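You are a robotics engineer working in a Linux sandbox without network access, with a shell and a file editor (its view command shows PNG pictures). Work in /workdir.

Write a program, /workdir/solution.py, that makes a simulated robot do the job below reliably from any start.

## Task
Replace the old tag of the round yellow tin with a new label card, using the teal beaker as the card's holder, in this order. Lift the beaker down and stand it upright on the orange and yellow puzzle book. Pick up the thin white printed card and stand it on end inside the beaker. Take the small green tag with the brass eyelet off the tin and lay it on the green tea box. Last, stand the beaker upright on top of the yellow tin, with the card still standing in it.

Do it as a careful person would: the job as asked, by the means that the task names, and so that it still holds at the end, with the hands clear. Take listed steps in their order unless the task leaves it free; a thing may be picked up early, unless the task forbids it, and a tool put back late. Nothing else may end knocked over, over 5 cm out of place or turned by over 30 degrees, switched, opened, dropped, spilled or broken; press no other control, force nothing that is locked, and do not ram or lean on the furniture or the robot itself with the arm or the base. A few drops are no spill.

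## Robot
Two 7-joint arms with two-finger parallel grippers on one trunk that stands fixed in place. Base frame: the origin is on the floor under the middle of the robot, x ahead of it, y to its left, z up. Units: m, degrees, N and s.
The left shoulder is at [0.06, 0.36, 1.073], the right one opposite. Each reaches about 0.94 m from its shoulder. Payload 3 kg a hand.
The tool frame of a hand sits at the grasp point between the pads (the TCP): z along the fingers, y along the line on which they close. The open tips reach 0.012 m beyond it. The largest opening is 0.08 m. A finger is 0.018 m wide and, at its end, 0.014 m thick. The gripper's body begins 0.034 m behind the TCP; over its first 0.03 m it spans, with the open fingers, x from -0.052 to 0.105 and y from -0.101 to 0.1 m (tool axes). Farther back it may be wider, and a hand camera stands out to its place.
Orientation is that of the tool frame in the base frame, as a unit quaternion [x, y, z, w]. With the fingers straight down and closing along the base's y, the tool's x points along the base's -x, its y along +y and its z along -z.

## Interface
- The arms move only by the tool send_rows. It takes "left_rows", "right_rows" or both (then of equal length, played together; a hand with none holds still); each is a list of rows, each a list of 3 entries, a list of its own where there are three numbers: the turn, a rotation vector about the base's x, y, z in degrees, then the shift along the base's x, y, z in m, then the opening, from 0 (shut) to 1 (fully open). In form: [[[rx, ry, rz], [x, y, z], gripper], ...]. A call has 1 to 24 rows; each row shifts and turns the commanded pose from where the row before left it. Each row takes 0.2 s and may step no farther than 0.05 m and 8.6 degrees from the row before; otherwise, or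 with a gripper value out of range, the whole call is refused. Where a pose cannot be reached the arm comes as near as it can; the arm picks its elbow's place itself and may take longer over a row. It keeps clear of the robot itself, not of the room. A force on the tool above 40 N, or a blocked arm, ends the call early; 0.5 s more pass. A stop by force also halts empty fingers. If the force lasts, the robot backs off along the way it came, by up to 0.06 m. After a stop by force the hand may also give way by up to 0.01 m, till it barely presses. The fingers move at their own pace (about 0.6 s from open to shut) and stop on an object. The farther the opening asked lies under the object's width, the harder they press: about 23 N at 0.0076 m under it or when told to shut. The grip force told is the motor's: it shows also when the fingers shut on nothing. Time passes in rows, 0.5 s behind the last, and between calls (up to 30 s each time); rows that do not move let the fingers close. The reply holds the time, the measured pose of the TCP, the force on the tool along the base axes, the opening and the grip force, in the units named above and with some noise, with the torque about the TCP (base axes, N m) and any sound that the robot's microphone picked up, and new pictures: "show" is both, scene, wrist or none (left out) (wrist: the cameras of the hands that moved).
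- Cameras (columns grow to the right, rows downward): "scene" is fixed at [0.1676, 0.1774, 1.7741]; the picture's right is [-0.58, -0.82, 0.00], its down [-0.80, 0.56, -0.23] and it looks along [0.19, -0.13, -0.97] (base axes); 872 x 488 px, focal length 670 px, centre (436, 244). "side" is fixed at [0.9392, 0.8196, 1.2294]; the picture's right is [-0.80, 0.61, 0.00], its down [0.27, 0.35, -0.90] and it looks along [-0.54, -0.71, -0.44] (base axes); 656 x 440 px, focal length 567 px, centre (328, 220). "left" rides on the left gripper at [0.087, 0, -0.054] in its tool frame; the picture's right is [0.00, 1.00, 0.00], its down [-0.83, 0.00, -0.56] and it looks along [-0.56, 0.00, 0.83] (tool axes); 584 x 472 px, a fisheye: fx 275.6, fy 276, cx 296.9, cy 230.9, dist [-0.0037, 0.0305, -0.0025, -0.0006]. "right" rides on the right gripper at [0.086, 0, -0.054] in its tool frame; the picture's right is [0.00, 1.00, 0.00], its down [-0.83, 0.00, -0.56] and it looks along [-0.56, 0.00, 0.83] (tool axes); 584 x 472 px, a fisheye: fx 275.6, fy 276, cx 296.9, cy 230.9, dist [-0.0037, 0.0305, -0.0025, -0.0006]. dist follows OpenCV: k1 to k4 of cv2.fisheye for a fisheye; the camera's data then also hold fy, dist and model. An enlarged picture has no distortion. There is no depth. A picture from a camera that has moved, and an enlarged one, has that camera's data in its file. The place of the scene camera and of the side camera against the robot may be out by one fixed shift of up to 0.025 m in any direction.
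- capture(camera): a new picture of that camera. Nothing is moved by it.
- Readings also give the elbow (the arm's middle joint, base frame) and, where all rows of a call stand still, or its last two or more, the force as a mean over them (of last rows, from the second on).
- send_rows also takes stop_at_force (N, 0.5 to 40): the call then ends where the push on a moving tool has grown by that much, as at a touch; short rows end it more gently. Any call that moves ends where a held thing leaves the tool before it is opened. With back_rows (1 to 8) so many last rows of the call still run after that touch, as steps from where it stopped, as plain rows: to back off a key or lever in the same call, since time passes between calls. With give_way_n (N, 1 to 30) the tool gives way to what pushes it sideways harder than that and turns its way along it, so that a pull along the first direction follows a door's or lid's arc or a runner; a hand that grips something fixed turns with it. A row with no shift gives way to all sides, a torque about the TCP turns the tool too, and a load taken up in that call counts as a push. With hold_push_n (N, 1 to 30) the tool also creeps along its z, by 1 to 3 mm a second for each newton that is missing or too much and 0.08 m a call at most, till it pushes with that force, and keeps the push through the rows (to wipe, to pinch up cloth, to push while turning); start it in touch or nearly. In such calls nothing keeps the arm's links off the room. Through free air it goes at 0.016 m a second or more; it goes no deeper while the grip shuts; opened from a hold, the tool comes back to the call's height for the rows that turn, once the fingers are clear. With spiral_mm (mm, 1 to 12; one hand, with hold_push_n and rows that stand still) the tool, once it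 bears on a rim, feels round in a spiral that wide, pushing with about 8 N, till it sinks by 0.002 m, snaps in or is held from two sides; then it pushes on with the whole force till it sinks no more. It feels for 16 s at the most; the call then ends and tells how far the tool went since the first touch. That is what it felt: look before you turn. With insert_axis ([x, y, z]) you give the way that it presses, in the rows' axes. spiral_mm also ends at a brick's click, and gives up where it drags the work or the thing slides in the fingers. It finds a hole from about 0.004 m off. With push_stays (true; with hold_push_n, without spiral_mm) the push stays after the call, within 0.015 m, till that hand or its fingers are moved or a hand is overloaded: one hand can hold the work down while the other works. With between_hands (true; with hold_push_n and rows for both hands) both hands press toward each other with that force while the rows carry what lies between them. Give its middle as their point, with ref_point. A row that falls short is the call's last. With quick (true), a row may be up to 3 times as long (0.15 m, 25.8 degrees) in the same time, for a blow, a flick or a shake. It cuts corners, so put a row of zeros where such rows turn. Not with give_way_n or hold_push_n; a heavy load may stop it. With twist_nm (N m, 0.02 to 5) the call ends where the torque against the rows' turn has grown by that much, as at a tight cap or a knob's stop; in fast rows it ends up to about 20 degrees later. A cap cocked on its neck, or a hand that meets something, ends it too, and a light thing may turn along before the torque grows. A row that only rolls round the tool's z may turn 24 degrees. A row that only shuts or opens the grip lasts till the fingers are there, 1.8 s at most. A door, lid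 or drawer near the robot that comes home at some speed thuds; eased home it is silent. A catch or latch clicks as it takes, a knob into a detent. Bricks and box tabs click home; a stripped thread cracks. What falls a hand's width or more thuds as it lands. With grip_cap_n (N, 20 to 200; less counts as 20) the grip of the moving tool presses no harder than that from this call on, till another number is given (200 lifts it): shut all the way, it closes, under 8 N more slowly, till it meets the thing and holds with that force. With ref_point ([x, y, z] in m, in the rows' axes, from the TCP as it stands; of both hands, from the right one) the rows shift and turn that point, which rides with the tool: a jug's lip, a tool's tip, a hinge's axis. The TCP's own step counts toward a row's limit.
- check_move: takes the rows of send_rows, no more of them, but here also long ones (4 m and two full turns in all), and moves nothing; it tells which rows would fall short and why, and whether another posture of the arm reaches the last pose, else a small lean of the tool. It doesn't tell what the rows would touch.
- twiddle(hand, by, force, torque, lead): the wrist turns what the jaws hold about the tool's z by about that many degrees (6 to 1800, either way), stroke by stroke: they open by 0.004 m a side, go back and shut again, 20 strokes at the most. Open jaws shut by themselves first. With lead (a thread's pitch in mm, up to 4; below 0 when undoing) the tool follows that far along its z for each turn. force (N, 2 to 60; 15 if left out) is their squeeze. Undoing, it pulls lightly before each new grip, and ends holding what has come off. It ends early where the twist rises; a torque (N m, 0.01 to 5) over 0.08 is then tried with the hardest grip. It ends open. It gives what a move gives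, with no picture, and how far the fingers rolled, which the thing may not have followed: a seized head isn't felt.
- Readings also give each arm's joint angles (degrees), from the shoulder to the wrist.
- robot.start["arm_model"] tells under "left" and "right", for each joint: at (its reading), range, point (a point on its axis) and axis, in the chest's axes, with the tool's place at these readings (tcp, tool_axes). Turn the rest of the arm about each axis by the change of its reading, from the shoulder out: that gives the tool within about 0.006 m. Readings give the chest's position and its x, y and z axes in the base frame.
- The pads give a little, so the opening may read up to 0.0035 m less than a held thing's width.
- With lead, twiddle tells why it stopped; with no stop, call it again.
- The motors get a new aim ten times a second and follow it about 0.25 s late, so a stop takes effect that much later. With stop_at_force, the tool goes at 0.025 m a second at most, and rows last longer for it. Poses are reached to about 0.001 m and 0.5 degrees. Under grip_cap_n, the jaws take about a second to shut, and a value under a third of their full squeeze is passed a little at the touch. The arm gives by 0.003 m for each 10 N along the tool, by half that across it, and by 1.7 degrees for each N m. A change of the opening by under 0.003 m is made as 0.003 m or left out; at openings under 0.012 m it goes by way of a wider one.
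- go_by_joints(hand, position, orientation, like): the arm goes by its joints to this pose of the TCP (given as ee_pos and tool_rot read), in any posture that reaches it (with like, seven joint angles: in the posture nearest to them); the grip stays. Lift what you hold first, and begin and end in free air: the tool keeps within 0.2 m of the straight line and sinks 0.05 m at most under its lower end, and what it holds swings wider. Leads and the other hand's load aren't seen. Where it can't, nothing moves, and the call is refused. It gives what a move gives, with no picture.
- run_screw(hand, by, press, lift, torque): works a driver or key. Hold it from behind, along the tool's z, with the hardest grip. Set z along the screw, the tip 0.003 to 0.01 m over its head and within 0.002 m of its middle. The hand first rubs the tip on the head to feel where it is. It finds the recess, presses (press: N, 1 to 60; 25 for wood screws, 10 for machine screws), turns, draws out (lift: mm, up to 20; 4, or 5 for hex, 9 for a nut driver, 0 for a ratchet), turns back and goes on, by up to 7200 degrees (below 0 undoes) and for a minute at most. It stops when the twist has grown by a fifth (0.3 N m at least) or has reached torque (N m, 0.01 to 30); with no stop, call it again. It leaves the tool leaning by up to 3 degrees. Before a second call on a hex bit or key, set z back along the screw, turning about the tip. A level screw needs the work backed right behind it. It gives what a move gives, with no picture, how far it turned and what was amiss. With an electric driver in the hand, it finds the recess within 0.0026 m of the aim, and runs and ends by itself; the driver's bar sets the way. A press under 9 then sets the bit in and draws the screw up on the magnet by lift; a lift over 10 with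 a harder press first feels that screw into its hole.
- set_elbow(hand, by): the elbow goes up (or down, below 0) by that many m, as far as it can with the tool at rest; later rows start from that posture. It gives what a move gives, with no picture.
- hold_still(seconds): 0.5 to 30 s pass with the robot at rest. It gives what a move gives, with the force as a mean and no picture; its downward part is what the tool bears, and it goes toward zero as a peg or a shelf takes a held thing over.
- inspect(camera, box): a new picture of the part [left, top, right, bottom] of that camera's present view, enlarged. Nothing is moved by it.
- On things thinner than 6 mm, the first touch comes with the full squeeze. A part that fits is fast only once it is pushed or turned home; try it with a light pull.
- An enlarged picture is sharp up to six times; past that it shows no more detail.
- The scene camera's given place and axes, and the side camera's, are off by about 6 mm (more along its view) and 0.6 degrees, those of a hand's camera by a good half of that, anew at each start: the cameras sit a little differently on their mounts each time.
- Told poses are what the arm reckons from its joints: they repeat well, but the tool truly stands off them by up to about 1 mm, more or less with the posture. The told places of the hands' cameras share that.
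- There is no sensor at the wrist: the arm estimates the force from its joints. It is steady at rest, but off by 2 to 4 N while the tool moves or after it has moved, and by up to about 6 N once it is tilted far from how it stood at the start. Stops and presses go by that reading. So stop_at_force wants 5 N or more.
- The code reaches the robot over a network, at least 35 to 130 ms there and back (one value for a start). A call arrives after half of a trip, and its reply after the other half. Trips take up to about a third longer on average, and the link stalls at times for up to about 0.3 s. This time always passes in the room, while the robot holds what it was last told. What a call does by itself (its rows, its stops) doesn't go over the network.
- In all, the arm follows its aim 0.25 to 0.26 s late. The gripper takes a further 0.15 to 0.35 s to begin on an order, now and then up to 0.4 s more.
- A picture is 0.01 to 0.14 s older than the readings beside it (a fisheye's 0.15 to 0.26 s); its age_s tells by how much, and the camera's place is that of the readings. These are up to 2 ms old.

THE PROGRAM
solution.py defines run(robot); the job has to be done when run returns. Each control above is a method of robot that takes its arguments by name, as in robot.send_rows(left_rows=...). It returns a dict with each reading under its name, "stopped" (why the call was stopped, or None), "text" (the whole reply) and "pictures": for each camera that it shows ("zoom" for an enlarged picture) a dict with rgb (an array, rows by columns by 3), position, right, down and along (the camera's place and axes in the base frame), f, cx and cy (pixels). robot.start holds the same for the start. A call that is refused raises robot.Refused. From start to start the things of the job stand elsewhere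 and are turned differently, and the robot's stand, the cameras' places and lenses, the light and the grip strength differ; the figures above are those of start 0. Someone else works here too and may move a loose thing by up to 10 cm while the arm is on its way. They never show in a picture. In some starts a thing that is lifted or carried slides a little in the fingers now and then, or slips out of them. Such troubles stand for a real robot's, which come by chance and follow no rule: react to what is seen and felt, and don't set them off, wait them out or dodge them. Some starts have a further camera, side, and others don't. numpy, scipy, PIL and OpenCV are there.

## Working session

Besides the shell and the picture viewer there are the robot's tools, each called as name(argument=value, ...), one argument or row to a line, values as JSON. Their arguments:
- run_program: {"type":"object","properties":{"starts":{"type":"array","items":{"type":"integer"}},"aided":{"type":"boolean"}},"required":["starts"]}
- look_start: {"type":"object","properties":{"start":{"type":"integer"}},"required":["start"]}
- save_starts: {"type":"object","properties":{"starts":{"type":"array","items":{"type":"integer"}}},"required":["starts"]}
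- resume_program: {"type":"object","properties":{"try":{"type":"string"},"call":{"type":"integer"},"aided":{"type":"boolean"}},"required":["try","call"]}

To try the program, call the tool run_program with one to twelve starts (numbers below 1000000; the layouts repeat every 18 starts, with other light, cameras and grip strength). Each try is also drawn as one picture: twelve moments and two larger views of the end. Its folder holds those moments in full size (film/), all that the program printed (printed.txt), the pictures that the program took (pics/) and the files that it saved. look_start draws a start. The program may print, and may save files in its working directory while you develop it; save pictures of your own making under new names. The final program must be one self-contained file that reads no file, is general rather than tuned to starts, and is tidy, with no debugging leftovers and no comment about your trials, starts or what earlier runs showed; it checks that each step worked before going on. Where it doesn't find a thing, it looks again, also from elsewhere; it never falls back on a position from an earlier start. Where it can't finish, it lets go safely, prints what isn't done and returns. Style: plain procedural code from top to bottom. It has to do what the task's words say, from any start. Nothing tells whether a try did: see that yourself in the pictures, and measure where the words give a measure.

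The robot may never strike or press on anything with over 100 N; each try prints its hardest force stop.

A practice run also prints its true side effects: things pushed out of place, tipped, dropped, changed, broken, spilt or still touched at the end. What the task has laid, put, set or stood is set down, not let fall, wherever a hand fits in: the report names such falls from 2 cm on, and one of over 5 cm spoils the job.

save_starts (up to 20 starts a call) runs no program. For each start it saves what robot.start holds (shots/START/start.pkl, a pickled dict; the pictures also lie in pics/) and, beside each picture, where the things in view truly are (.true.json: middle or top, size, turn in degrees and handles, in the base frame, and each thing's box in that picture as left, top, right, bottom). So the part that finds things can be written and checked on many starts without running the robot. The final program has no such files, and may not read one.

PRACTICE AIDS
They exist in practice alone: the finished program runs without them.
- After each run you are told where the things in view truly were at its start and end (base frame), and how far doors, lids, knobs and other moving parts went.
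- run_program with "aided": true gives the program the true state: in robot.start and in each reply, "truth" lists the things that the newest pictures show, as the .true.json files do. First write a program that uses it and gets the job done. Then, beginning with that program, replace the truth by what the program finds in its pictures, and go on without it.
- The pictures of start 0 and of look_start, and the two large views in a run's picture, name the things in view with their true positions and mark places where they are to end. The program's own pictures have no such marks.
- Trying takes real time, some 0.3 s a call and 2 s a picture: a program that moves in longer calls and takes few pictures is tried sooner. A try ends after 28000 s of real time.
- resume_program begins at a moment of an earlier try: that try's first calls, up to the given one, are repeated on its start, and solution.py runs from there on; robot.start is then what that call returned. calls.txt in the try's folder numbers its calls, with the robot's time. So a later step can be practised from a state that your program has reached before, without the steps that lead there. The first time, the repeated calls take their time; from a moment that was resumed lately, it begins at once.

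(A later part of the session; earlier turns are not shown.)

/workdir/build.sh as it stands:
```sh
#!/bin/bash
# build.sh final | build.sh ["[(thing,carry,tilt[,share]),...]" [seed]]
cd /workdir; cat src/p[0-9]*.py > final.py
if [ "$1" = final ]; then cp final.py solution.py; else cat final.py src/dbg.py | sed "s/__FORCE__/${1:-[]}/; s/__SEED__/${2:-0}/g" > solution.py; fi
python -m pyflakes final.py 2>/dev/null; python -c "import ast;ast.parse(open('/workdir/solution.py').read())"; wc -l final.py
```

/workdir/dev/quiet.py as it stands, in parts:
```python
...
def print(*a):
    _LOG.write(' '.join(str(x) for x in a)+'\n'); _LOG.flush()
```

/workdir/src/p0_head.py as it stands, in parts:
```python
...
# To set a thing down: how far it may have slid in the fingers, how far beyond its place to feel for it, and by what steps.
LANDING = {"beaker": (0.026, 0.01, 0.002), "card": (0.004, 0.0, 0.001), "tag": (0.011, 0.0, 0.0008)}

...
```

```bash
cd /workdir; cat src/p1_see.py; cat src/dbg.py; ls runs | tail -20; cat runs/039_start100/calls.txt | sed -n 1,80p
```

```text
# ---------------------------------------------------------------- pictures

def project(view, points):
    local = (points - view["eye"]) @ view["axes"].T
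    radius = np.hypot(local[..., 0], local[..., 1]) + 1e-9
    angle = np.arctan2(radius, local[..., 2])
    bent = angle * np.polyval([*view["dist"][::-1], 1.0], angle ** 2)
    return local[..., :2] * (bent / radius)[..., None] * view["focal"] + view["centre"]


def sample(image, pixels):
    """Values of an image at pixels of any array shape; zero outside."""
    flat = pixels.reshape(-1, 2).astype(np.float32)
    padded = np.pad(flat, ((0, -len(flat) % 256), (0, 0))).reshape(-1, 256, 2)
    values = cv2.remap(image, padded, None, cv2.INTER_LINEAR).reshape(-1, *image.shape[2:])
    return values[:len(flat)].reshape(pixels.shape[:-1] + image.shape[2:])


def ramp(value, zero, one):
    return np.clip((value - zero) / (one - zero), 0, 1)


def chroma(rgb):
    """Log ratios of red to green and of green to blue, and the log brightness."""
    red, green, blue = np.moveaxis(np.log(cv2.GaussianBlur(rgb.astype(np.float32), (0, 0), 0.8) + 5), 2, 0)
    return red - green, green - blue, green


def colour_cast(views):
    """The camera's cast, judged by the wood of the table."""
    warm, gold, light = np.concatenate([chroma(view["rgb"]) for view in views], axis=1)
    wood = (abs(warm - 0.3) < 0.2) & (abs(gold - 0.36) < 0.24) & (light > 4.5)
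    if wood.mean() < 0.03:
        return 0.0, 0.0
    return float(np.median(warm[wood])) - 0.27, float(np.median(gold[wood])) - 0.34


def bare_wood(like_wood, light):
    """Of the wood-coloured pixels, the large smooth stretches that are no darker than their surroundings."""
    blurred = [cv2.GaussianBlur(each.astype(np.float32), (0, 0), 25) for each in (light * like_wood, like_wood)]
    smooth = cv2.morphologyEx(light, cv2.MORPH_GRADIENT, np.ones((3, 3))) < 0.16
    mask = like_wood & smooth & (light > blurred[0] / (blurred[1] + 1e-4) - 0.28)
    labels = ndimage.label(ndimage.binary_opening(mask, np.ones((5, 5))))[0]
    return (labels > 0) & (np.bincount(labels.ravel())[labels] > 1200)


def develop(view):
    """Apply the camera's calibration, and rate every pixel for each colour."""
    camera = state["cameras"][view["hand"]]
    view["axes"] = camera["turn"].T @ view["told axes"]
    view["eye"] = view["told eye"] + camera["shift"] @ view["told axes"]
    warm, gold, light = chroma(view["rgb"])
    warm, gold = warm - camera["cast"][0], gold - camera["cast"][1]
    off_wood = gold - 1.3 * warm
    rows, columns = np.indices(light.shape)
    free = (np.hypot(columns - view["centre"][0], rows - view["centre"][1]) < 305) & (rows > 4) & (rows < 315)
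    colours = {
        "green": ramp(off_wood, 0.06, 0.18) * ramp(warm, 0.16, 0.06) * ramp(gold, -0.12, -0.05)
        * ramp(light, 2.9, 3.3) * ramp(light, 5.2, 5.0),
        "yellow": ramp(off_wood, 0.1, 0.28) * ramp(warm, 0.04, 0.12) * ramp(light, 4.1, 4.4),
        "brass": ramp(gold, 0.4, 0.6) * ramp(off_wood, 0.0, 0.2) * ramp(warm, -0.04, 0.08),
        "orange": ramp(off_wood, -0.14, -0.26) * ramp(light + warm, 4.7, 5.0),
        "white": ramp(np.hypot(warm, gold), 0.24, 0.14) * ramp(light, 4.7, 5.1),
        "wood": bare_wood((abs(off_wood - 0.02) < 0.13) & (warm > 0.16) & (light > 4.2) & free, light),
        "free": free,
    }
    colours["deep green"] = colours["green"] * ramp(warm, -0.03, -0.15)
    view["colours"] = {name: value.astype(np.float32) for name, value in colours.items()}
    view["linear"] = (view["rgb"].astype(np.float32) / 255) ** 2.2
    return view


def raw_view(reply, hand):
    picture = reply["pictures"][hand]
    left, _, right = np.linalg.svd(np.array([picture[axis] for axis in ("right", "down", "along")], float))
    return {
        "hand": hand, "rgb": picture["rgb"], "told axes": left @ right, "told eye": np.array(picture["position"], float),
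        "focal": np.array([picture["f"], picture["fy"]]), "centre": np.array([picture["cx"], picture["cy"]]) - 0.5,
        "dist": np.array(picture["dist"], float),
        "tcp": np.array(reply[hand + "_ee_pos"]), "tool": Rotation.from_quat(reply[hand + "_tool_rot"]).as_matrix(),
    }


# Edges of an open finger in tool axes (mm): two ends, and whether it is known which side is lighter.
FINGER_EDGES = [
    ((8.5, 49.4, 9), (8.5, 49.4, -4), True), ((6.5, 48.5, -5.5), (-7.5, 48.5, -5.5), True),
    ((8.5, 54.6, -4), (8.5, 54.6, 9), False), ((8.5, 66.3, -20.5), (8.5, 57, -6.5), False),
    ((8.5, 67, -30), (8.5, 67, -23), False), ((8.5, 54, 10.3), (8.5, 42, 10.3), False),
    ((8.5, 5, -32.6), (8.5, 38, -32.6), False),
]


def camera_shift(views):
    """How far a hand camera sits off its told place, judged by where it sees its own open fingers."""
    view = {**views[0], "eye": views[0]["told eye"]}
    grey = np.mean([np.log(each["rgb"].mean(axis=2) + 20) for each in views], axis=0).astype(np.float32)
    first, last, signed = (np.array(column) for column in zip(*FINGER_EDGES))
    points = np.linspace(first, last, 8).reshape(-1, 3) / 1000
    ways = np.tile(last - first, (8, 1)) / 1e5
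    points = (np.vstack([points, points * [1, -1, 1]]) + [0, 0.0005, 0]) @ view["tool"].T + view["tcp"]
    ways = np.vstack([ways, ways * [-1, 1, -1]]) @ view["tool"].T
    normals = unit(project(view, points + ways) - project(view, points))[:, ::-1] * [1, -1]
    best = np.zeros(3)
    for step, blur in ((0.0018, 3.0), (0.0004, 1.5), (0.0001, 1.0)):
        smooth = cv2.GaussianBlur(grey, (0, 0), blur)
        slope = np.dstack([cv2.Sobel(smooth, -1, 1, 0), cv2.Sobel(smooth, -1, 0, 1)]) * blur * 0.47
        shifts = best + np.mgrid[-8:9, -8:9, -8:9].reshape(3, -1).T * step
        pixels = project(view, points - (shifts @ view["told axes"])[:, None])
        edge = np.tanh((sample(slope, pixels) * normals).sum(axis=2))
        best = shifts[np.where(np.tile(signed, 16), 2 * edge, abs(edge)).mean(axis=1).argmax()]
    return best


# ---------------------------------------------------------------- finding things in pictures

def outline(view, corners, count):
    """Evenly spread points on the outline of a convex body, and the way outward at each."""
    sight = corners - view["eye"]
    ahead = unit(sight.mean(axis=0))
    across = unit(np.cross(ahead, view["axes"][1] + 0.01))
    flat = np.stack([sight @ across, sight @ np.cross(ahead, across)], axis=1) / np.maximum(sight @ ahead, 0.01)[:, None]
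    first = cv2.convexHull((flat * 1000).astype(np.float32), returnPoints=False).ravel()
    last = np.roll(first, -1)
    lengths = np.linalg.norm(flat[last] - flat[first], axis=1)
    marks = (np.arange(count) + 0.5) * lengths.sum() / count
    side = np.searchsorted(lengths.cumsum(), marks)
    ways = (corners[last] - corners[first])[side]
    points = corners[last[side]] - ways * ((lengths.cumsum()[side] - marks) / lengths[side])[:, None]
    outward = unit(np.cross(points - view["eye"], ways))
    return points, outward * np.sign(((points - corners.mean(axis=0)) * outward).sum())


def likeness(name, views, axes, middles, margin):
    """For each middle, 0 to 1: does the thing's colour lie just inside its outline there, and not just outside?"""
    scores = []
    for corners, colour in PARTS[name]:
        total, seen = 0.0, 0.0
        for view in views:
            points, outward = outline(view, corners @ axes.T + middles[0], 28)
            gap = max(margin, 2.2 * np.linalg.norm(middles[0] - view["eye"]) / view["focal"][0])
            pairs = np.stack([points - gap * outward, points + gap * outward])
            pixels = project(view, pairs + (middles - middles[0])[:, None, None])
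            inside, outside = np.moveaxis(sample(view["colours"][colour], pixels), 1, 0)
            free = sample(view["colours"]["free"], pixels[:, 1])
            total = total + (inside * (1 - 0.7 * outside) * free).mean(axis=1)
            seen = seen + free.mean(axis=1)
        scores.append(total / np.maximum(seen, 0.6 * len(views)))
    return np.prod(scores, axis=0) ** (1 / len(scores))


def edge_offsets(view, colour, pixels, normals, reach):
    """Along each normal: how far off the border of the colour lies (pixels), and how clear it is."""
    steps = np.arange(-reach - 4, reach + 5)
    profile = sample(view["colours"][colour], pixels[:, None] + steps[:, None] * normals[:, None])
    drop = ndimage.correlate1d(profile, np.array([1, 1, 1, 0.5, 0, -0.5, -1, -1, -1]) / 3.5)[:, 4:-4]
    best = (drop * (1 - 0.4 * (steps[4:-4] / reach) ** 2)).argmax(axis=1)
    offsets = steps[4:-4][best].astype(float)
    for _ in range(2):
        line = sample(view["linear"], pixels[:, None] + (offsets[:, None] + np.arange(-3, 4))[..., None] * normals[:, None])
        contrast = line[:, :1] - line[:, -1:]
        share = ((line[:, 1:-1] - line[:, -1:]) * contrast).sum(axis=2) / ((contrast ** 2).sum(axis=2) + 1e-8)
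        offsets += np.clip(share, 0, 1).sum(axis=1) - 2.5
    visible = np.linalg.norm(line[:, 0] ** 0.45 - line[:, -1] ** 0.45, axis=1)
    free = sample(view["colours"]["free"], pixels + (offsets[:, None] + 3) * normals)
    return offsets, ramp(drop[np.arange(len(best)), best], 0.25, 0.6) * ramp(visible, 0.03, 0.1) * free


def fit(name, views, axes, middle, keep_level=False):
    """Shift a pose, and turn it about the vertical, till the outline lies on the edges."""
    stiffness = np.diag(1 / np.array([*np.radians([0.3, 0.3, 20]), 0.02, 0.02, 1e-5 if keep_level else 0.02]) ** 2)
    change = np.zeros(6)
    for span in (0.014, 0.01, 0.007, 0.004, 0.002, 0.002):
        slopes, offsets, weights, scales = [], [], [], []
        for view in views:
            pixel_size = np.linalg.norm(middle - view["eye"]) / view["focal"][0]
            for corners, colour in PARTS[name]:
                points, outward = outline(view, corners @ axes.T + middle, 70)
                pixels = project(view, points)
                normals = (project(view, points + 1e-4 * outward) - pixels) / 1e-4
                gain = np.linalg.norm(normals, axis=1)
                reach = int(max(3, span / pixel_size))
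                offset, clear = edge_offsets(view, colour, pixels, normals / gain[:, None], reach)
                slopes.append(np.hstack([np.cross(points - middle, outward), outward]))
                offsets.append(offset / gain)
                weights.append(0.1 * clear / (pixel_size ** 2 + 0.0003 ** 2))
                scales.append(reach / gain / 3.5)
        slopes, offsets, weights, scales = (np.concatenate(each) for each in (slopes, offsets, weights, scales))
        step = np.zeros(6)
        for _ in range(6):
            trust = weights / (1 + ((offsets - slopes @ step) / scales) ** 2) ** 2
            step = np.linalg.solve(slopes.T @ (slopes * trust[:, None]) + stiffness,
                                   slopes.T @ (trust * offsets) - stiffness @ change)
        change += step
        axes, middle = Rotation.from_rotvec(step[:3]).as_matrix() @ axes, middle + step[3:]
    return {"axes": axes, "middle": middle, "score": likeness(name, views, axes, middle[None], 0.002)[0]}


def search(name, views, box, turns=None, taken=(), last=None):
    """The best fitting pose of a thing with its middle in the box and outside the taken spheres, or None.

    A box without height fixes the thing's level. Of poses that fit about as well, one near the last known wins.
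    """
    grid = np.stack(np.meshgrid(*(np.arange(low, high + 0.005, 0.01) for low, high in box.T), indexing="ij"), axis=-1)
    corners, colour = PARTS[name][0]
    total, seen = 0.0, 0.0
    for view in views:
        pixels = project(view, grid + corners[:, 2].mean() * UP)
        free = sample(view["colours"]["free"], pixels)
        total, seen = total + free * sample(view["colours"][colour], pixels), seen + free
    coloured = total > 0.55 * np.maximum(seen, 0.6 * len(views))
    spots = grid[ndimage.binary_dilation(coloured, iterations=2)]
    for middle, radius in taken:
        spots = spots[np.linalg.norm(spots - middle, axis=1) > radius]
    cells = np.unique(np.floor(spots / 0.06), axis=0, return_inverse=True)[1].ravel()
    guesses = []
    for cell in np.unique(cells):
        middles = spots[cells == cell]
        middles = middles[np.argsort(np.linalg.norm(middles - middles.mean(axis=0), axis=1))]
        for axes in turns or TURNS[name]:
            scores = likeness(name, views, axes, middles, 0.006)
            guesses.append((scores.max(), axes, middles[scores.argmax()]))
    guesses.sort(key=lambda guess: -guess[0])
    guesses = guesses[:6] + ([(0, last["axes"], np.clip(last["middle"], *box))] if last else [])
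    poses = [fit(name, views, axes, middle, box[0, 2] == box[1, 2]) for _, axes, middle in guesses]
    worth = [pose["score"] + 0.1 * bool(last and apart(pose["middle"], last["middle"]) < 0.02) for pose in poses]
    return poses[np.argmax(worth)] if poses else None


def camera_turns(views, landmarks):
    """How each hand camera sits askew: the turns that make all views agree on where the landmarks are."""
    sights = []
    for (number, (name, pose)), view in product(enumerate(landmarks.items()), views):
        seen = fit(name, [view], pose["axes"], pose["middle"])
        if seen["score"] > 0.6:
            sights.append((view, number, unit(seen["middle"] - view["eye"]) @ view["axes"].T))

    def misses(unknown):
        turns, middles = dict(zip(HANDS, Rotation.from_rotvec(unknown[:6].reshape(2, 3)))), unknown[6:].reshape(-1, 3)
        return np.concatenate([unknown[:6] / 0.006] + [
            (turns[view["hand"]].apply(sight) - unit(middles[number] - view["eye"]) @ view["axes"].T) / 0.0007
            for view, number, sight in sights])

    first = np.concatenate([np.zeros(6)] + [pose["middle"] for pose in landmarks.values()])
    best = optimize.least_squares(misses, first, loss="soft_l1", x_scale=0.01).x
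    return dict(zip(HANDS, Rotation.from_rotvec(best[:6].reshape(2, 3)).as_matrix()))


def contrast(view, points, outward):
    """Log colour just inside these points of an outline, less that just outside."""
    gap = 1.6 * np.linalg.norm(points - view["eye"], axis=-1, keepdims=True) / view["focal"][0]
    inside, outside = (np.log(sample(view["linear"], project(view, points + side * gap * outward)) + 0.004)
                       for side in (-1, 1))
    return inside - outside


def card_in_fingers(view, tcp, tool):
    """The pose in tool axes of a card pinched by another hand, from its three free edges."""
    sides = [[0.0275, 0, z] for z in np.linspace(-0.015, 0.04, 12)]
    points = np.vstack([sides, np.multiply(sides, [-1, 1, 1]), [[x, 0, 0.0425] for x in np.linspace(-0.025, 0.025, 16)]])
    outward = np.repeat([[1, 0, 0], [-1, 0, 0], [0, 0, 1]], [12, 12, 16], axis=0)
    best = np.array([0.0, 0.03, 0.0])
    for steps in ((0.002, 0.002, 2.5), (0.0004, 0.0004, 0.4)):
        tries = best + np.mgrid[-10:11, -13:14, -12:13].reshape(3, -1).T * steps
        axes = turn("y", tries[:, 2:])
        middles = tries[:, :1] * [1, 0, 0] + tries[:, 1:2] * [0, 0, 1]
        seen = contrast(view, (points @ axes.transpose(0, 2, 1) + middles[:, None]) @ tool.T + tcp,
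                        outward @ axes.transpose(0, 2, 1) @ tool.T)
        scores = np.tanh(np.linalg.norm(seen, axis=2) / 2).mean(axis=1) + 0.3 * np.tanh(seen.mean(axis=2)).mean(axis=1)
        best = tries[scores.argmax()]
    return {"axes": axes[scores.argmax()], "middle": middles[scores.argmax()], "score": scores.max()}


def card_top_edge(views, beaker):
    """The upper edge of a card standing in the beaker: a light line against the dark inside."""
    yaw, offset, height = np.mgrid[0:180:3, -0.018:0.0181:0.001, -0.012:0.015:0.0015].reshape(3, -1, 1)
    along = np.hstack([np.cos(np.radians(yaw)), np.sin(np.radians(yaw)), 0 * yaw])
    across = np.cross(UP, along)
    middles = beaker["middle"] + (0.05 + height) * UP + offset * across
    points = middles[:, None] + np.linspace(-0.019, 0.019, 12)[:, None] * along[:, None]
    scores = 0.0
    for view in views:
        red = np.log(view["linear"][..., 0] + 0.004)
        aside = unit(np.cross(points - view["eye"], along[:, None])) * 0.003
        line, one, other = (sample(red, project(view, points + side * aside)) for side in (0, -1, 1))
        ridge = 2 * line - np.minimum(one, other) - np.maximum(line, np.maximum(one, other))
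        scores = scores + np.percentile(ridge, 20, axis=1)
    best = scores.argmax()
    return {"middle": middles[best], "yaw": yaw[best, 0], "score": scores[best] / len(views)}


def table_edge(view, point, outward):
    """Where the table ends, straight outward from a point near its edge."""
    steps = np.arange(-0.03, 0.2, 0.001)
    across = np.r_[point[:2], state["table"]] + np.linspace(-0.07, 0.07, 29)[:, None] * np.cross(UP, outward)
    wood = sample(view["colours"]["wood"], project(view, across + steps[:, None, None] * outward)).mean(axis=1) > 0.2
    if not wood.any():
        raise Trouble("the table's edge is not to be seen")
    return point + (steps[wood].max() + 0.003) * outward


# ---------------------------------------------------------------- what stands on the table

def cells(points):
    """Indices of the map's cells under these points."""
    index = np.round((points[..., :2] - MAP_CORNER) / 0.01).astype(int)
    return tuple(np.moveaxis(np.clip(index, 0, np.subtract(MAP_SIZE, 1)), -1, 0))


def corners_of(name, pose):
    return np.vstack([corners for corners, _ in PARTS[name]]) @ pose["axes"].T + pose["middle"]


def footprint(corners, margin=0):
    mask = np.zeros(MAP_SIZE, np.uint8)
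    cv2.fillConvexPoly(mask, cv2.convexHull(np.stack(cells(corners)[::-1], axis=1).astype(np.int32)), 1)
    return ndimage.maximum_filter(mask, 2 * margin + 1) > 0


def silhouette(view, corners):
    mask = np.zeros(view["rgb"].shape[:2], np.uint8)
    return cv2.fillConvexPoly(mask, cv2.convexHull(project(view, corners).astype(np.int32)), 1) > 0


def ground(view, book):
    """Where the picture shows the bare table, or the book that lies flat on it."""
    colours, patch = view["colours"], np.ones((5, 5))
    mask = colours["wood"] > 0
    if book:
        cover = ndimage.binary_closing(np.maximum(colours["yellow"], colours["orange"]) > 0.5, patch)
        mask = ndimage.binary_closing(mask | cover & silhouette(view, corners_of("book", book)), patch)
    return mask * colours["free"]


def carve(views, table, book):
    """A height map, and where the table is: space is free wherever some view sees the ground through it."""
    grid = MAP_GRID[:, :, None] + (table + 0.01 * np.arange(23))[:, None] * UP
    free = sum(sample(ground(view, book), project(view, grid)) for view in views) > 0.5
    heights = table + 0.01 * np.cumprod(~free, axis=2).sum(axis=2)
    top = footprint(cv2.boxPoints(cv2.minAreaRect(grid[free[..., 0], 0, :2].astype(np.float32))))
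    heights[~ndimage.binary_erosion(top, iterations=2) & (ndimage.minimum_filter(heights, 5) <= table)] = table
    heights[~top] = table
    heights[MAP_GRID[..., 0] < ROBOT_DECK[0]] = ROBOT_DECK[1]
    return heights, top


# ======== development only
import pickle as _pickle, time as _time, traceback as _tb, builtins as _b
_LOG=open('log.txt','w'); _VIEWS=[]; _T={}
_TN={'picnic beaker':'beaker','code card':'card','tarp tab with an open eyelet':'tag','mint tin':'tin','tea box':'tea box','puzzle book':'book'}
def _log(*a):
    _LOG.write(f"[{state.get('readings',{}).get('time_s',0):6.1f}] "+' '.join(str(x) for x in a)+'\n'); _LOG.flush()
def print(*a):
    _log('PRINT',*a); _b.print(*a)
def _f(x):
    if isinstance(x,dict) and 'middle' in x: return f"{np.round(x['middle'],4)} "+(f"yaw {heading(x['axes'][:,0]):.1f} lean {lean(x['axes'][:,2]):.1f}" if 'axes' in x else f"yaw {x.get('yaw')}")+f" s {x.get('score',0):.2f}"
    if isinstance(x,dict) and 'cost' in x: return f"plan {x['hand']} cost {x['cost']:.2f} {x.get('grip','')} {x.get('swing','')} "+(f"z {np.round(x['axes'][:,2],2)} y {np.round(x['axes'][:,1],2)}" if 'axes' in x else '')
    if isinstance(x,np.ndarray) and x.shape==(3,3): return f"z{np.round(x[:,2],2)}y{np.round(x[:,1],2)}"
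    if isinstance(x,np.ndarray) and x.size<=3: return str(np.round(x,4))
    if isinstance(x,(str,int,float,bool,type(None),np.bool_)): return str(x)
    return '.'
def _err(n,p):
    n={'eyelet':'tag','tea box top':'tea box'}.get(n,n)
    if n not in _T: return ''
    return f" TRUE err {np.round((p['middle']-np.array(_T[n]['centre'])+[0,0,.0053*(n=='tag')])*1000,1)}"
def _wrap(name):
    fn=globals()[name]
    def w(*a,**k):
        t=_time.time(); r=fn(*a,**k); extra=''
        if name in('move','travel','park'):
            h=a[0]; R=state['readings']; extra=f"at {np.round(hand_pose(h)[0],4)} q {np.round(R[h+'_joint angles']).astype(int).tolist()} F {R[h+'_wrist_force']} o {R[h+'_opening']}"
        if name=='locate': extra=_f(state['places'][a[0]])+_err(a[0],state['places'][a[0]])
        if name=='search' and r: extra=_err(a[0],r)
        if name=='survey': extra=f"table {state['table']:.4f} "+' | '.join(n+' '+_f(p) for n,p in state['places'].items()); _VIEWS.append({'survey':{k:state[k] for k in('places','clutter','table','table top','cameras')}})
        _log(name,*[_f(x) for x in a],k or '','->',_f(r),extra,f"{_time.time()-t:.1f}s")
        return r
    globals()[name]=w
for _n in 'move travel park set_grip locate search survey first_reachable card_in_fingers card_top_edge set_down table_edge clearing take_hold let_go'.split(): _wrap(_n)
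_raw=raw_view
def raw_view(reply,hand):
    v=_raw(reply,hand); _VIEWS.append({**v,'t':reply['time_s'],'truth':dict(_T)}); _log('VIEW',len(_VIEWS)-1,hand); return v
class _Robot:
    def __init__(s,r): s.r=r; s.start=r.start; s.Refused=r.Refused; s.n=0
    def __getattr__(s,k):
        def call(**kw):
            try: rep=getattr(s.r,k)(**kw)
            except s.Refused as e: _log('REFUSED',k,str(e)[:300]); raise
            s.n+=1
            for t in rep.get('truth') or []:
                if t['name'] in _TN: _T[_TN[t['name']]]=t
            if rep.get('stopped'): _log('STOP call',s.n,rep['stopped'][:110].replace('the force on the tool changed by as much as was asked; the commanded pose now','touch'))
            for l in rep['text'].split('\n'):
                if 'heard' in l: _log('SOUND',l)
            if k=='check_move' and 'every row' not in rep['text']: _log('check',rep['text'][:170].replace('\n',' '))
            return rep
        return call
_run=run
def run(robot):
    try: _run(_Robot(robot))
    except Exception: _log(_tb.format_exc()); _b.print('CRASH',_tb.format_exc()[-300:])
    finally: _pickle.dump(_VIEWS,open('views.pkl','wb'))
# forced drops: FORCE is a list of (thing, number of its long carry, tilt); one entry is picked per start
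_FORCE=__FORCE__
_carries={}; _plan={}
_travel=travel
def travel(hand,position,axes):
    if not _plan and _FORCE:
        rng=np.random.default_rng(int(state['robot'].start['pictures']['left']['rgb'].sum())+__SEED__)
        _plan.update(what=_FORCE[rng.integers(len(_FORCE))],share=rng.uniform(0.1,0.9),way=rng.uniform(0,360))
    if _plan and holds(hand) and apart(hand_pose(hand)[0],position)>0.15:
        name=state['held']['name']; _carries[name]=_carries.get(name,0)+1
        if (name,_carries[name])==_plan['what'][:2]:
            share=_plan['what'][3] if len(_plan['what'])>3 else _plan['share']
            _,spots,turns=min((route(hand,position,axes,b) for b in np.linspace(-0.24,0.24,13)),key=lambda w:w[0])
            k=int(share*len(spots)/2)*2
            move(hand,spots[0]); play({hand:rows_through(hand,list(zip(spots[2:k+1:2],turns[2:k+1:2])) or [(spots[0],turns[0])],0.04)})
            if _plan['what'][2]:
              move(hand,spots[k]+0.04*UP)
              with suppress(Trouble): move(hand,spots[k]+0.04*UP,Rotation.from_rotvec(_plan['what'][2]*direction(_plan['way']),degrees=True).as_matrix()@turns[k])
            step=(spots[min(k+2,len(spots)-1)]-spots[k])*[1,1,0]
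            o=min(1,(state['held']['width']+0.01)/0.08)
            state['readings'].update(state['robot'].send_rows(**{hand+'_rows':[[[0,0,0],step.tolist(),o]]*2+[[[0,0,0],[0,0,0],o]]*4}))
            _log('FORCED drop',_plan,'at',np.round(hand_pose(hand)[0],3)); state['grip'][hand]=o
            state['held']=None; raise Trouble('forced slip')
    return _travel(hand,position,axes)
# belief shifts: as if someone had moved things
def _shift(names):
    rng=state.setdefault('_rng',np.random.default_rng(int(state['robot'].start['pictures']['left']['rgb'].sum())+__SEED__))
    d=rng.uniform(0.05,0.1)*direction(rng.uniform(0,360)); t=turn('z',rng.uniform(-20,20))
    for n in names:
        if n in state['places']: state['places'][n]={**state['places'][n],'middle':state['places'][n]['middle']+d,'axes':t@state['places'][n]['axes']}
    _log('FORCED shift',names,np.round(d,3))
def _shifted(name,which):
    fn=globals()[name]
    def w(*a):
        key=(name,a)
        if _SHIFT and key not in state.setdefault('_seen',set()):
            state['_seen'].add(key)
            for names in which(*a): _shift(names)
        return fn(*a)
    globals()[name]=w
_SHIFT=_FORCE=='shift'
if _SHIFT: _FORCE=[]
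_shifted('stand_beaker_on',lambda s:[['book']] if s=='book' else [['beaker'],['tin']])
_shifted('put_card_in_beaker',lambda:[['card'],['beaker']])
_shifted('lay_tag_on_tea_box',lambda:[['tag'],['tea box']])
036_start3
036_start6
037_start1
038_start1
038_start2
038_start6
038_start9
039_start100
039_start101
039_start102
039_start103
039_start104
039_start105
039_start106
039_start107
039_start108
039_start109
039_start110
039_start111
040_start100
1 1.6 s go_by_joints
2 4.5 s go_by_joints
3 8.1 s send_rows
4 9.3 s send_rows
5 11.5 s send_rows
6 12.7 s send_rows
7 15.9 s send_rows
8 17.1 s send_rows
9 18.9 s go_by_joints
10 20.4 s go_by_joints
11 50.5 s check_move
12 51.3 s send_rows
13 53.5 s send_rows
14 54.3 s send_rows
15 55.5 s send_rows
16 57.1 s send_rows
17 58.3 s send_rows
18 59.3 s send_rows
19 62.3 s send_rows
20 63.9 s send_rows
21 64.8 s send_rows
22 70.1 s send_rows
23 71.3 s send_rows
24 72.5 s send_rows
25 74.5 s send_rows
26 75.7 s send_rows
27 77.0 s send_rows
28 78.0 s send_rows
29 79.2 s send_rows
30 81.2 s send_rows
31 82.4 s send_rows
32 83.7 s send_rows
33 84.7 s send_rows
34 85.8 s send_rows
35 87.8 s send_rows
36 89.1 s send_rows
37 90.4 s send_rows
38 91.3 s send_rows
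39 92.5 s send_rows
40 94.5 s send_rows
41 95.8 s send_rows
42 97.0 s send_rows
43 98.5 s send_rows
44 99.7 s send_rows
45 101.0 s send_rows
46 102.8 s send_rows
47 106.5 s go_by_joints
48 110.5 s send_rows
49 111.6 s send_rows
50 114.6 s send_rows
51 116.5 s send_rows
52 119.7 s send_rows
53 120.9 s send_rows
54 122.6 s go_by_joints
55 124.1 s go_by_joints
56 148.0 s check_move
57 148.7 s send_rows
58 154.2 s send_rows
59 156.3 s send_rows
60 157.5 s send_rows
61 158.9 s send_rows
62 160.1 s send_rows
63 161.1 s send_rows
64 164.0 s send_rows
65 165.7 s send_rows
66 166.5 s send_rows
67 167.3 s send_rows
68 168.5 s send_rows
69 170.3 s send_rows
70 173.1 s send_rows
71 174.3 s send_rows
72 175.5 s send_rows
73 176.9 s send_rows
74 178.1 s send_rows
75 180.1 s send_rows
76 182.9 s go_by_joints
77 183.2 s check_move
78 184.8 s send_rows
79 190.3 s send_rows
80 192.7 s send_rows
```

```bash
cd /workdir; cp solution.py solution_run039.py; cat runs/039_start100/printed.txt; ls runs/039_start100 runs/039_start100/pics | head -60
cat > solution.py <<'EOF'
import numpy as np
def run(robot):
    s = robot.start
    for h in ("left","right"):
        print(h, s.get(h+"_ee_pos"), s.get(h+"_tool_rot"), s.get(h+"_opening"), s.get(h+"_wrist_force"), s.get(h+"_grip_force"))
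    print(s.get("stopped"), s.get("text","")[:600])
    r = robot.capture(camera="scene")
    for t in r.get("truth") or []:
        if t["name"] in ("picnic beaker","puzzle book"):
            print(t)
EOF
```

```text
Trouble: the beaker found no footing on the book
runs/039_start100:
calls.txt
film
film.png
pics
printed.txt
solution.py

runs/039_start100/pics:
000_left.json
000_left.png
000_right.json
000_right.png
000_scene.json
000_scene.png
000_side.json
000_side.png
005_left.json
005_left.png
005_right.json
005_right.png
007_left.json
007_left.png
007_right.json
007_right.png
010_left.json
010_left.png
010_right.json
010_right.png
018_left.json
018_left.png
021_left.json
021_left.png
030_left.json
030_left.png
036_left.json
036_left.png
042_left.json
042_left.png
048_left.json
048_left.png
061_left.json
061_left.png
061_right.json
061_right.png
064_left.json
064_left.png
064_right.json
064_right.png
066_left.json
066_left.png
066_right.json
066_right.png
076_left.json
076_left.png
078_left.json
078_left.png
085_left.json
085_left.png
092_left.json
```

resume_program(
  try="039_start100",
  call=25,
  aided=true,
)

```text
start 100: the program ran to its end; ended at 75 s after 1 calls; force stops 0; side effects: beaker is still touched; picture: runs/041_start100/film.png
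truly, at the start (base frame, m): picnic beaker middle [0.48, 0.345, 0.755], turned -90.0 degrees; puzzle book middle [0.373, -0.324, 0.634], turned -82.0 degrees; code card middle [0.53, 0.125, 0.76], turned -90.0 degrees; tarp tab with an open eyelet middle [0.745, 0.151, 0.687], turned -90.0 degrees; tea box middle [0.48, 0.345, 0.667], turned -90.0 degrees; mint tin middle [0.745, 0.151, 0.655], turned -90.0 degrees; fan rotor middle [0.821, -0.319, 0.996], turned to 0.0 degrees (shut 0.0, open 360.0); speaker key middle [0.762, -0.065, 0.716], slid to -0.0 (shut 0.0, open 0.003); cordless fan middle [0.822, -0.313, 0.867], turned -98.0 degrees; portable speaker middle [0.762, -0.065, 0.672], turned -98.0 degrees; candles box middle [0.53, 0.125, 0.695], turned -90.0 degrees; fan speed key middle [0.764, -0.26, 0.667], slid to -0.0 (shut 0.0, open 0.003)
truly, at the end (base frame, m): picnic beaker middle [0.372, -0.331, 0.69], turned -138.0 degrees; puzzle book middle [0.373, -0.324, 0.634], turned -82.0 degrees; code card middle [0.53, 0.125, 0.76], turned -90.0 degrees; tarp tab with an open eyelet middle [0.745, 0.151, 0.687], turned -90.0 degrees; tea box middle [0.48, 0.345, 0.667], turned -90.0 degrees; mint tin middle [0.745, 0.151, 0.655], turned -90.0 degrees; snack packet middle [0.456, -0.155, 0.64], turned -65.0 degrees; leather handbag middle [0.612, -0.342, 0.717], turned -140.0 degrees; card box middle [0.294, 0.043, 0.662], turned -115.0 degrees; fan speed key middle [0.764, -0.26, 0.667], slid to -0.0 (shut 0.0, open 0.003)
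truly, parts that move: fan rotor turns from 0 (shut) to 360 (open) degrees: 0 at the start, 0 to 0 on the way, 0 at the end; speaker key slides from 0 (shut) to 3 (open) mm: -0 at the start, -0 to -0 on the way, -0 at the end; fan speed key slides from 0 (shut) to 3 (open) mm: -0 at the start, -0 to -0 on the way, -0 at the end
left [0.3722, -0.3257, 0.7512] [0.531, 0.829, -0.095, 0.148] 0.0667 [0.5, -1.1, -1.1] 41.5
right [0.25, -0.62, 1.1498] [-0.001, 1.0, 0.0, 0.002] 0.08 [-1.4, 0.5, -1.3] 0.1
None time_s: 74.5
left_ee_pos: [0.3722, -0.3257, 0.7512]
left_tool_rot: [0.531, 0.829, -0.095, 0.148]
left_wrist_force: [0.5, -1.1, -1.1]
left_moment: [-0.05, -0.2, 0.04]
left_opening: 0.0667
left_grip_force: 41.5
left_joint angles: [75.1, 57.3, -9.8, 87.2, 22.0, 16.9, -14.1]
left_elbow: [0.1532, 0.0639, 1.176]
right_ee_pos: [0.25, -0.62, 1.1498]
right_tool_rot: [-0.001, 1.0, 0.0, 0.002]
right_wrist_force: [-1.4, 0.5, -1.3]
right_moment: [-0.05, 0.06, -0.1]
right_opening: 0.08
right_grip_force: 0.1
right_joint angles: [-49.5, -43.9, -3.5, 146.2, -2.3, 77.6, -51.5]
right_elbow: [-0.0479, -0.2419, 1.
{'name': 'picnic beaker', 'centre': [0.372, -0.331, 0.69], 'size': [0.07, 0.068, 0.1], 'yaw': -137.0, 'tilt': 5, 'foot_top_z': [0.636, 0.744]}
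{'name': 'puzzle book', 'centre': [0.373, -0.324, 0.634], 'size': [0.2, 0.14, 0.008], 'yaw': -82.0, 'tilt': 0, 'foot_top_z': [0.63, 0.638]}
```

```bash
cd /workdir; sed -i 's/"beaker": (0.026, 0.01, 0.002)/"beaker": (0.036, 0.01, 0.002)/' src/p0_head.py; ./build.sh; diff final.py solution_run039.py
```

```text
1405 final.py
24c24
< LANDING = {"beaker": (0.036, 0.01, 0.002), "card": (0.004, 0.0, 0.001), "tag": (0.011, 0.0, 0.0008)}
---
> LANDING = {"beaker": (0.026, 0.01, 0.002), "card": (0.004, 0.0, 0.001), "tag": (0.011, 0.0, 0.0008)}
```

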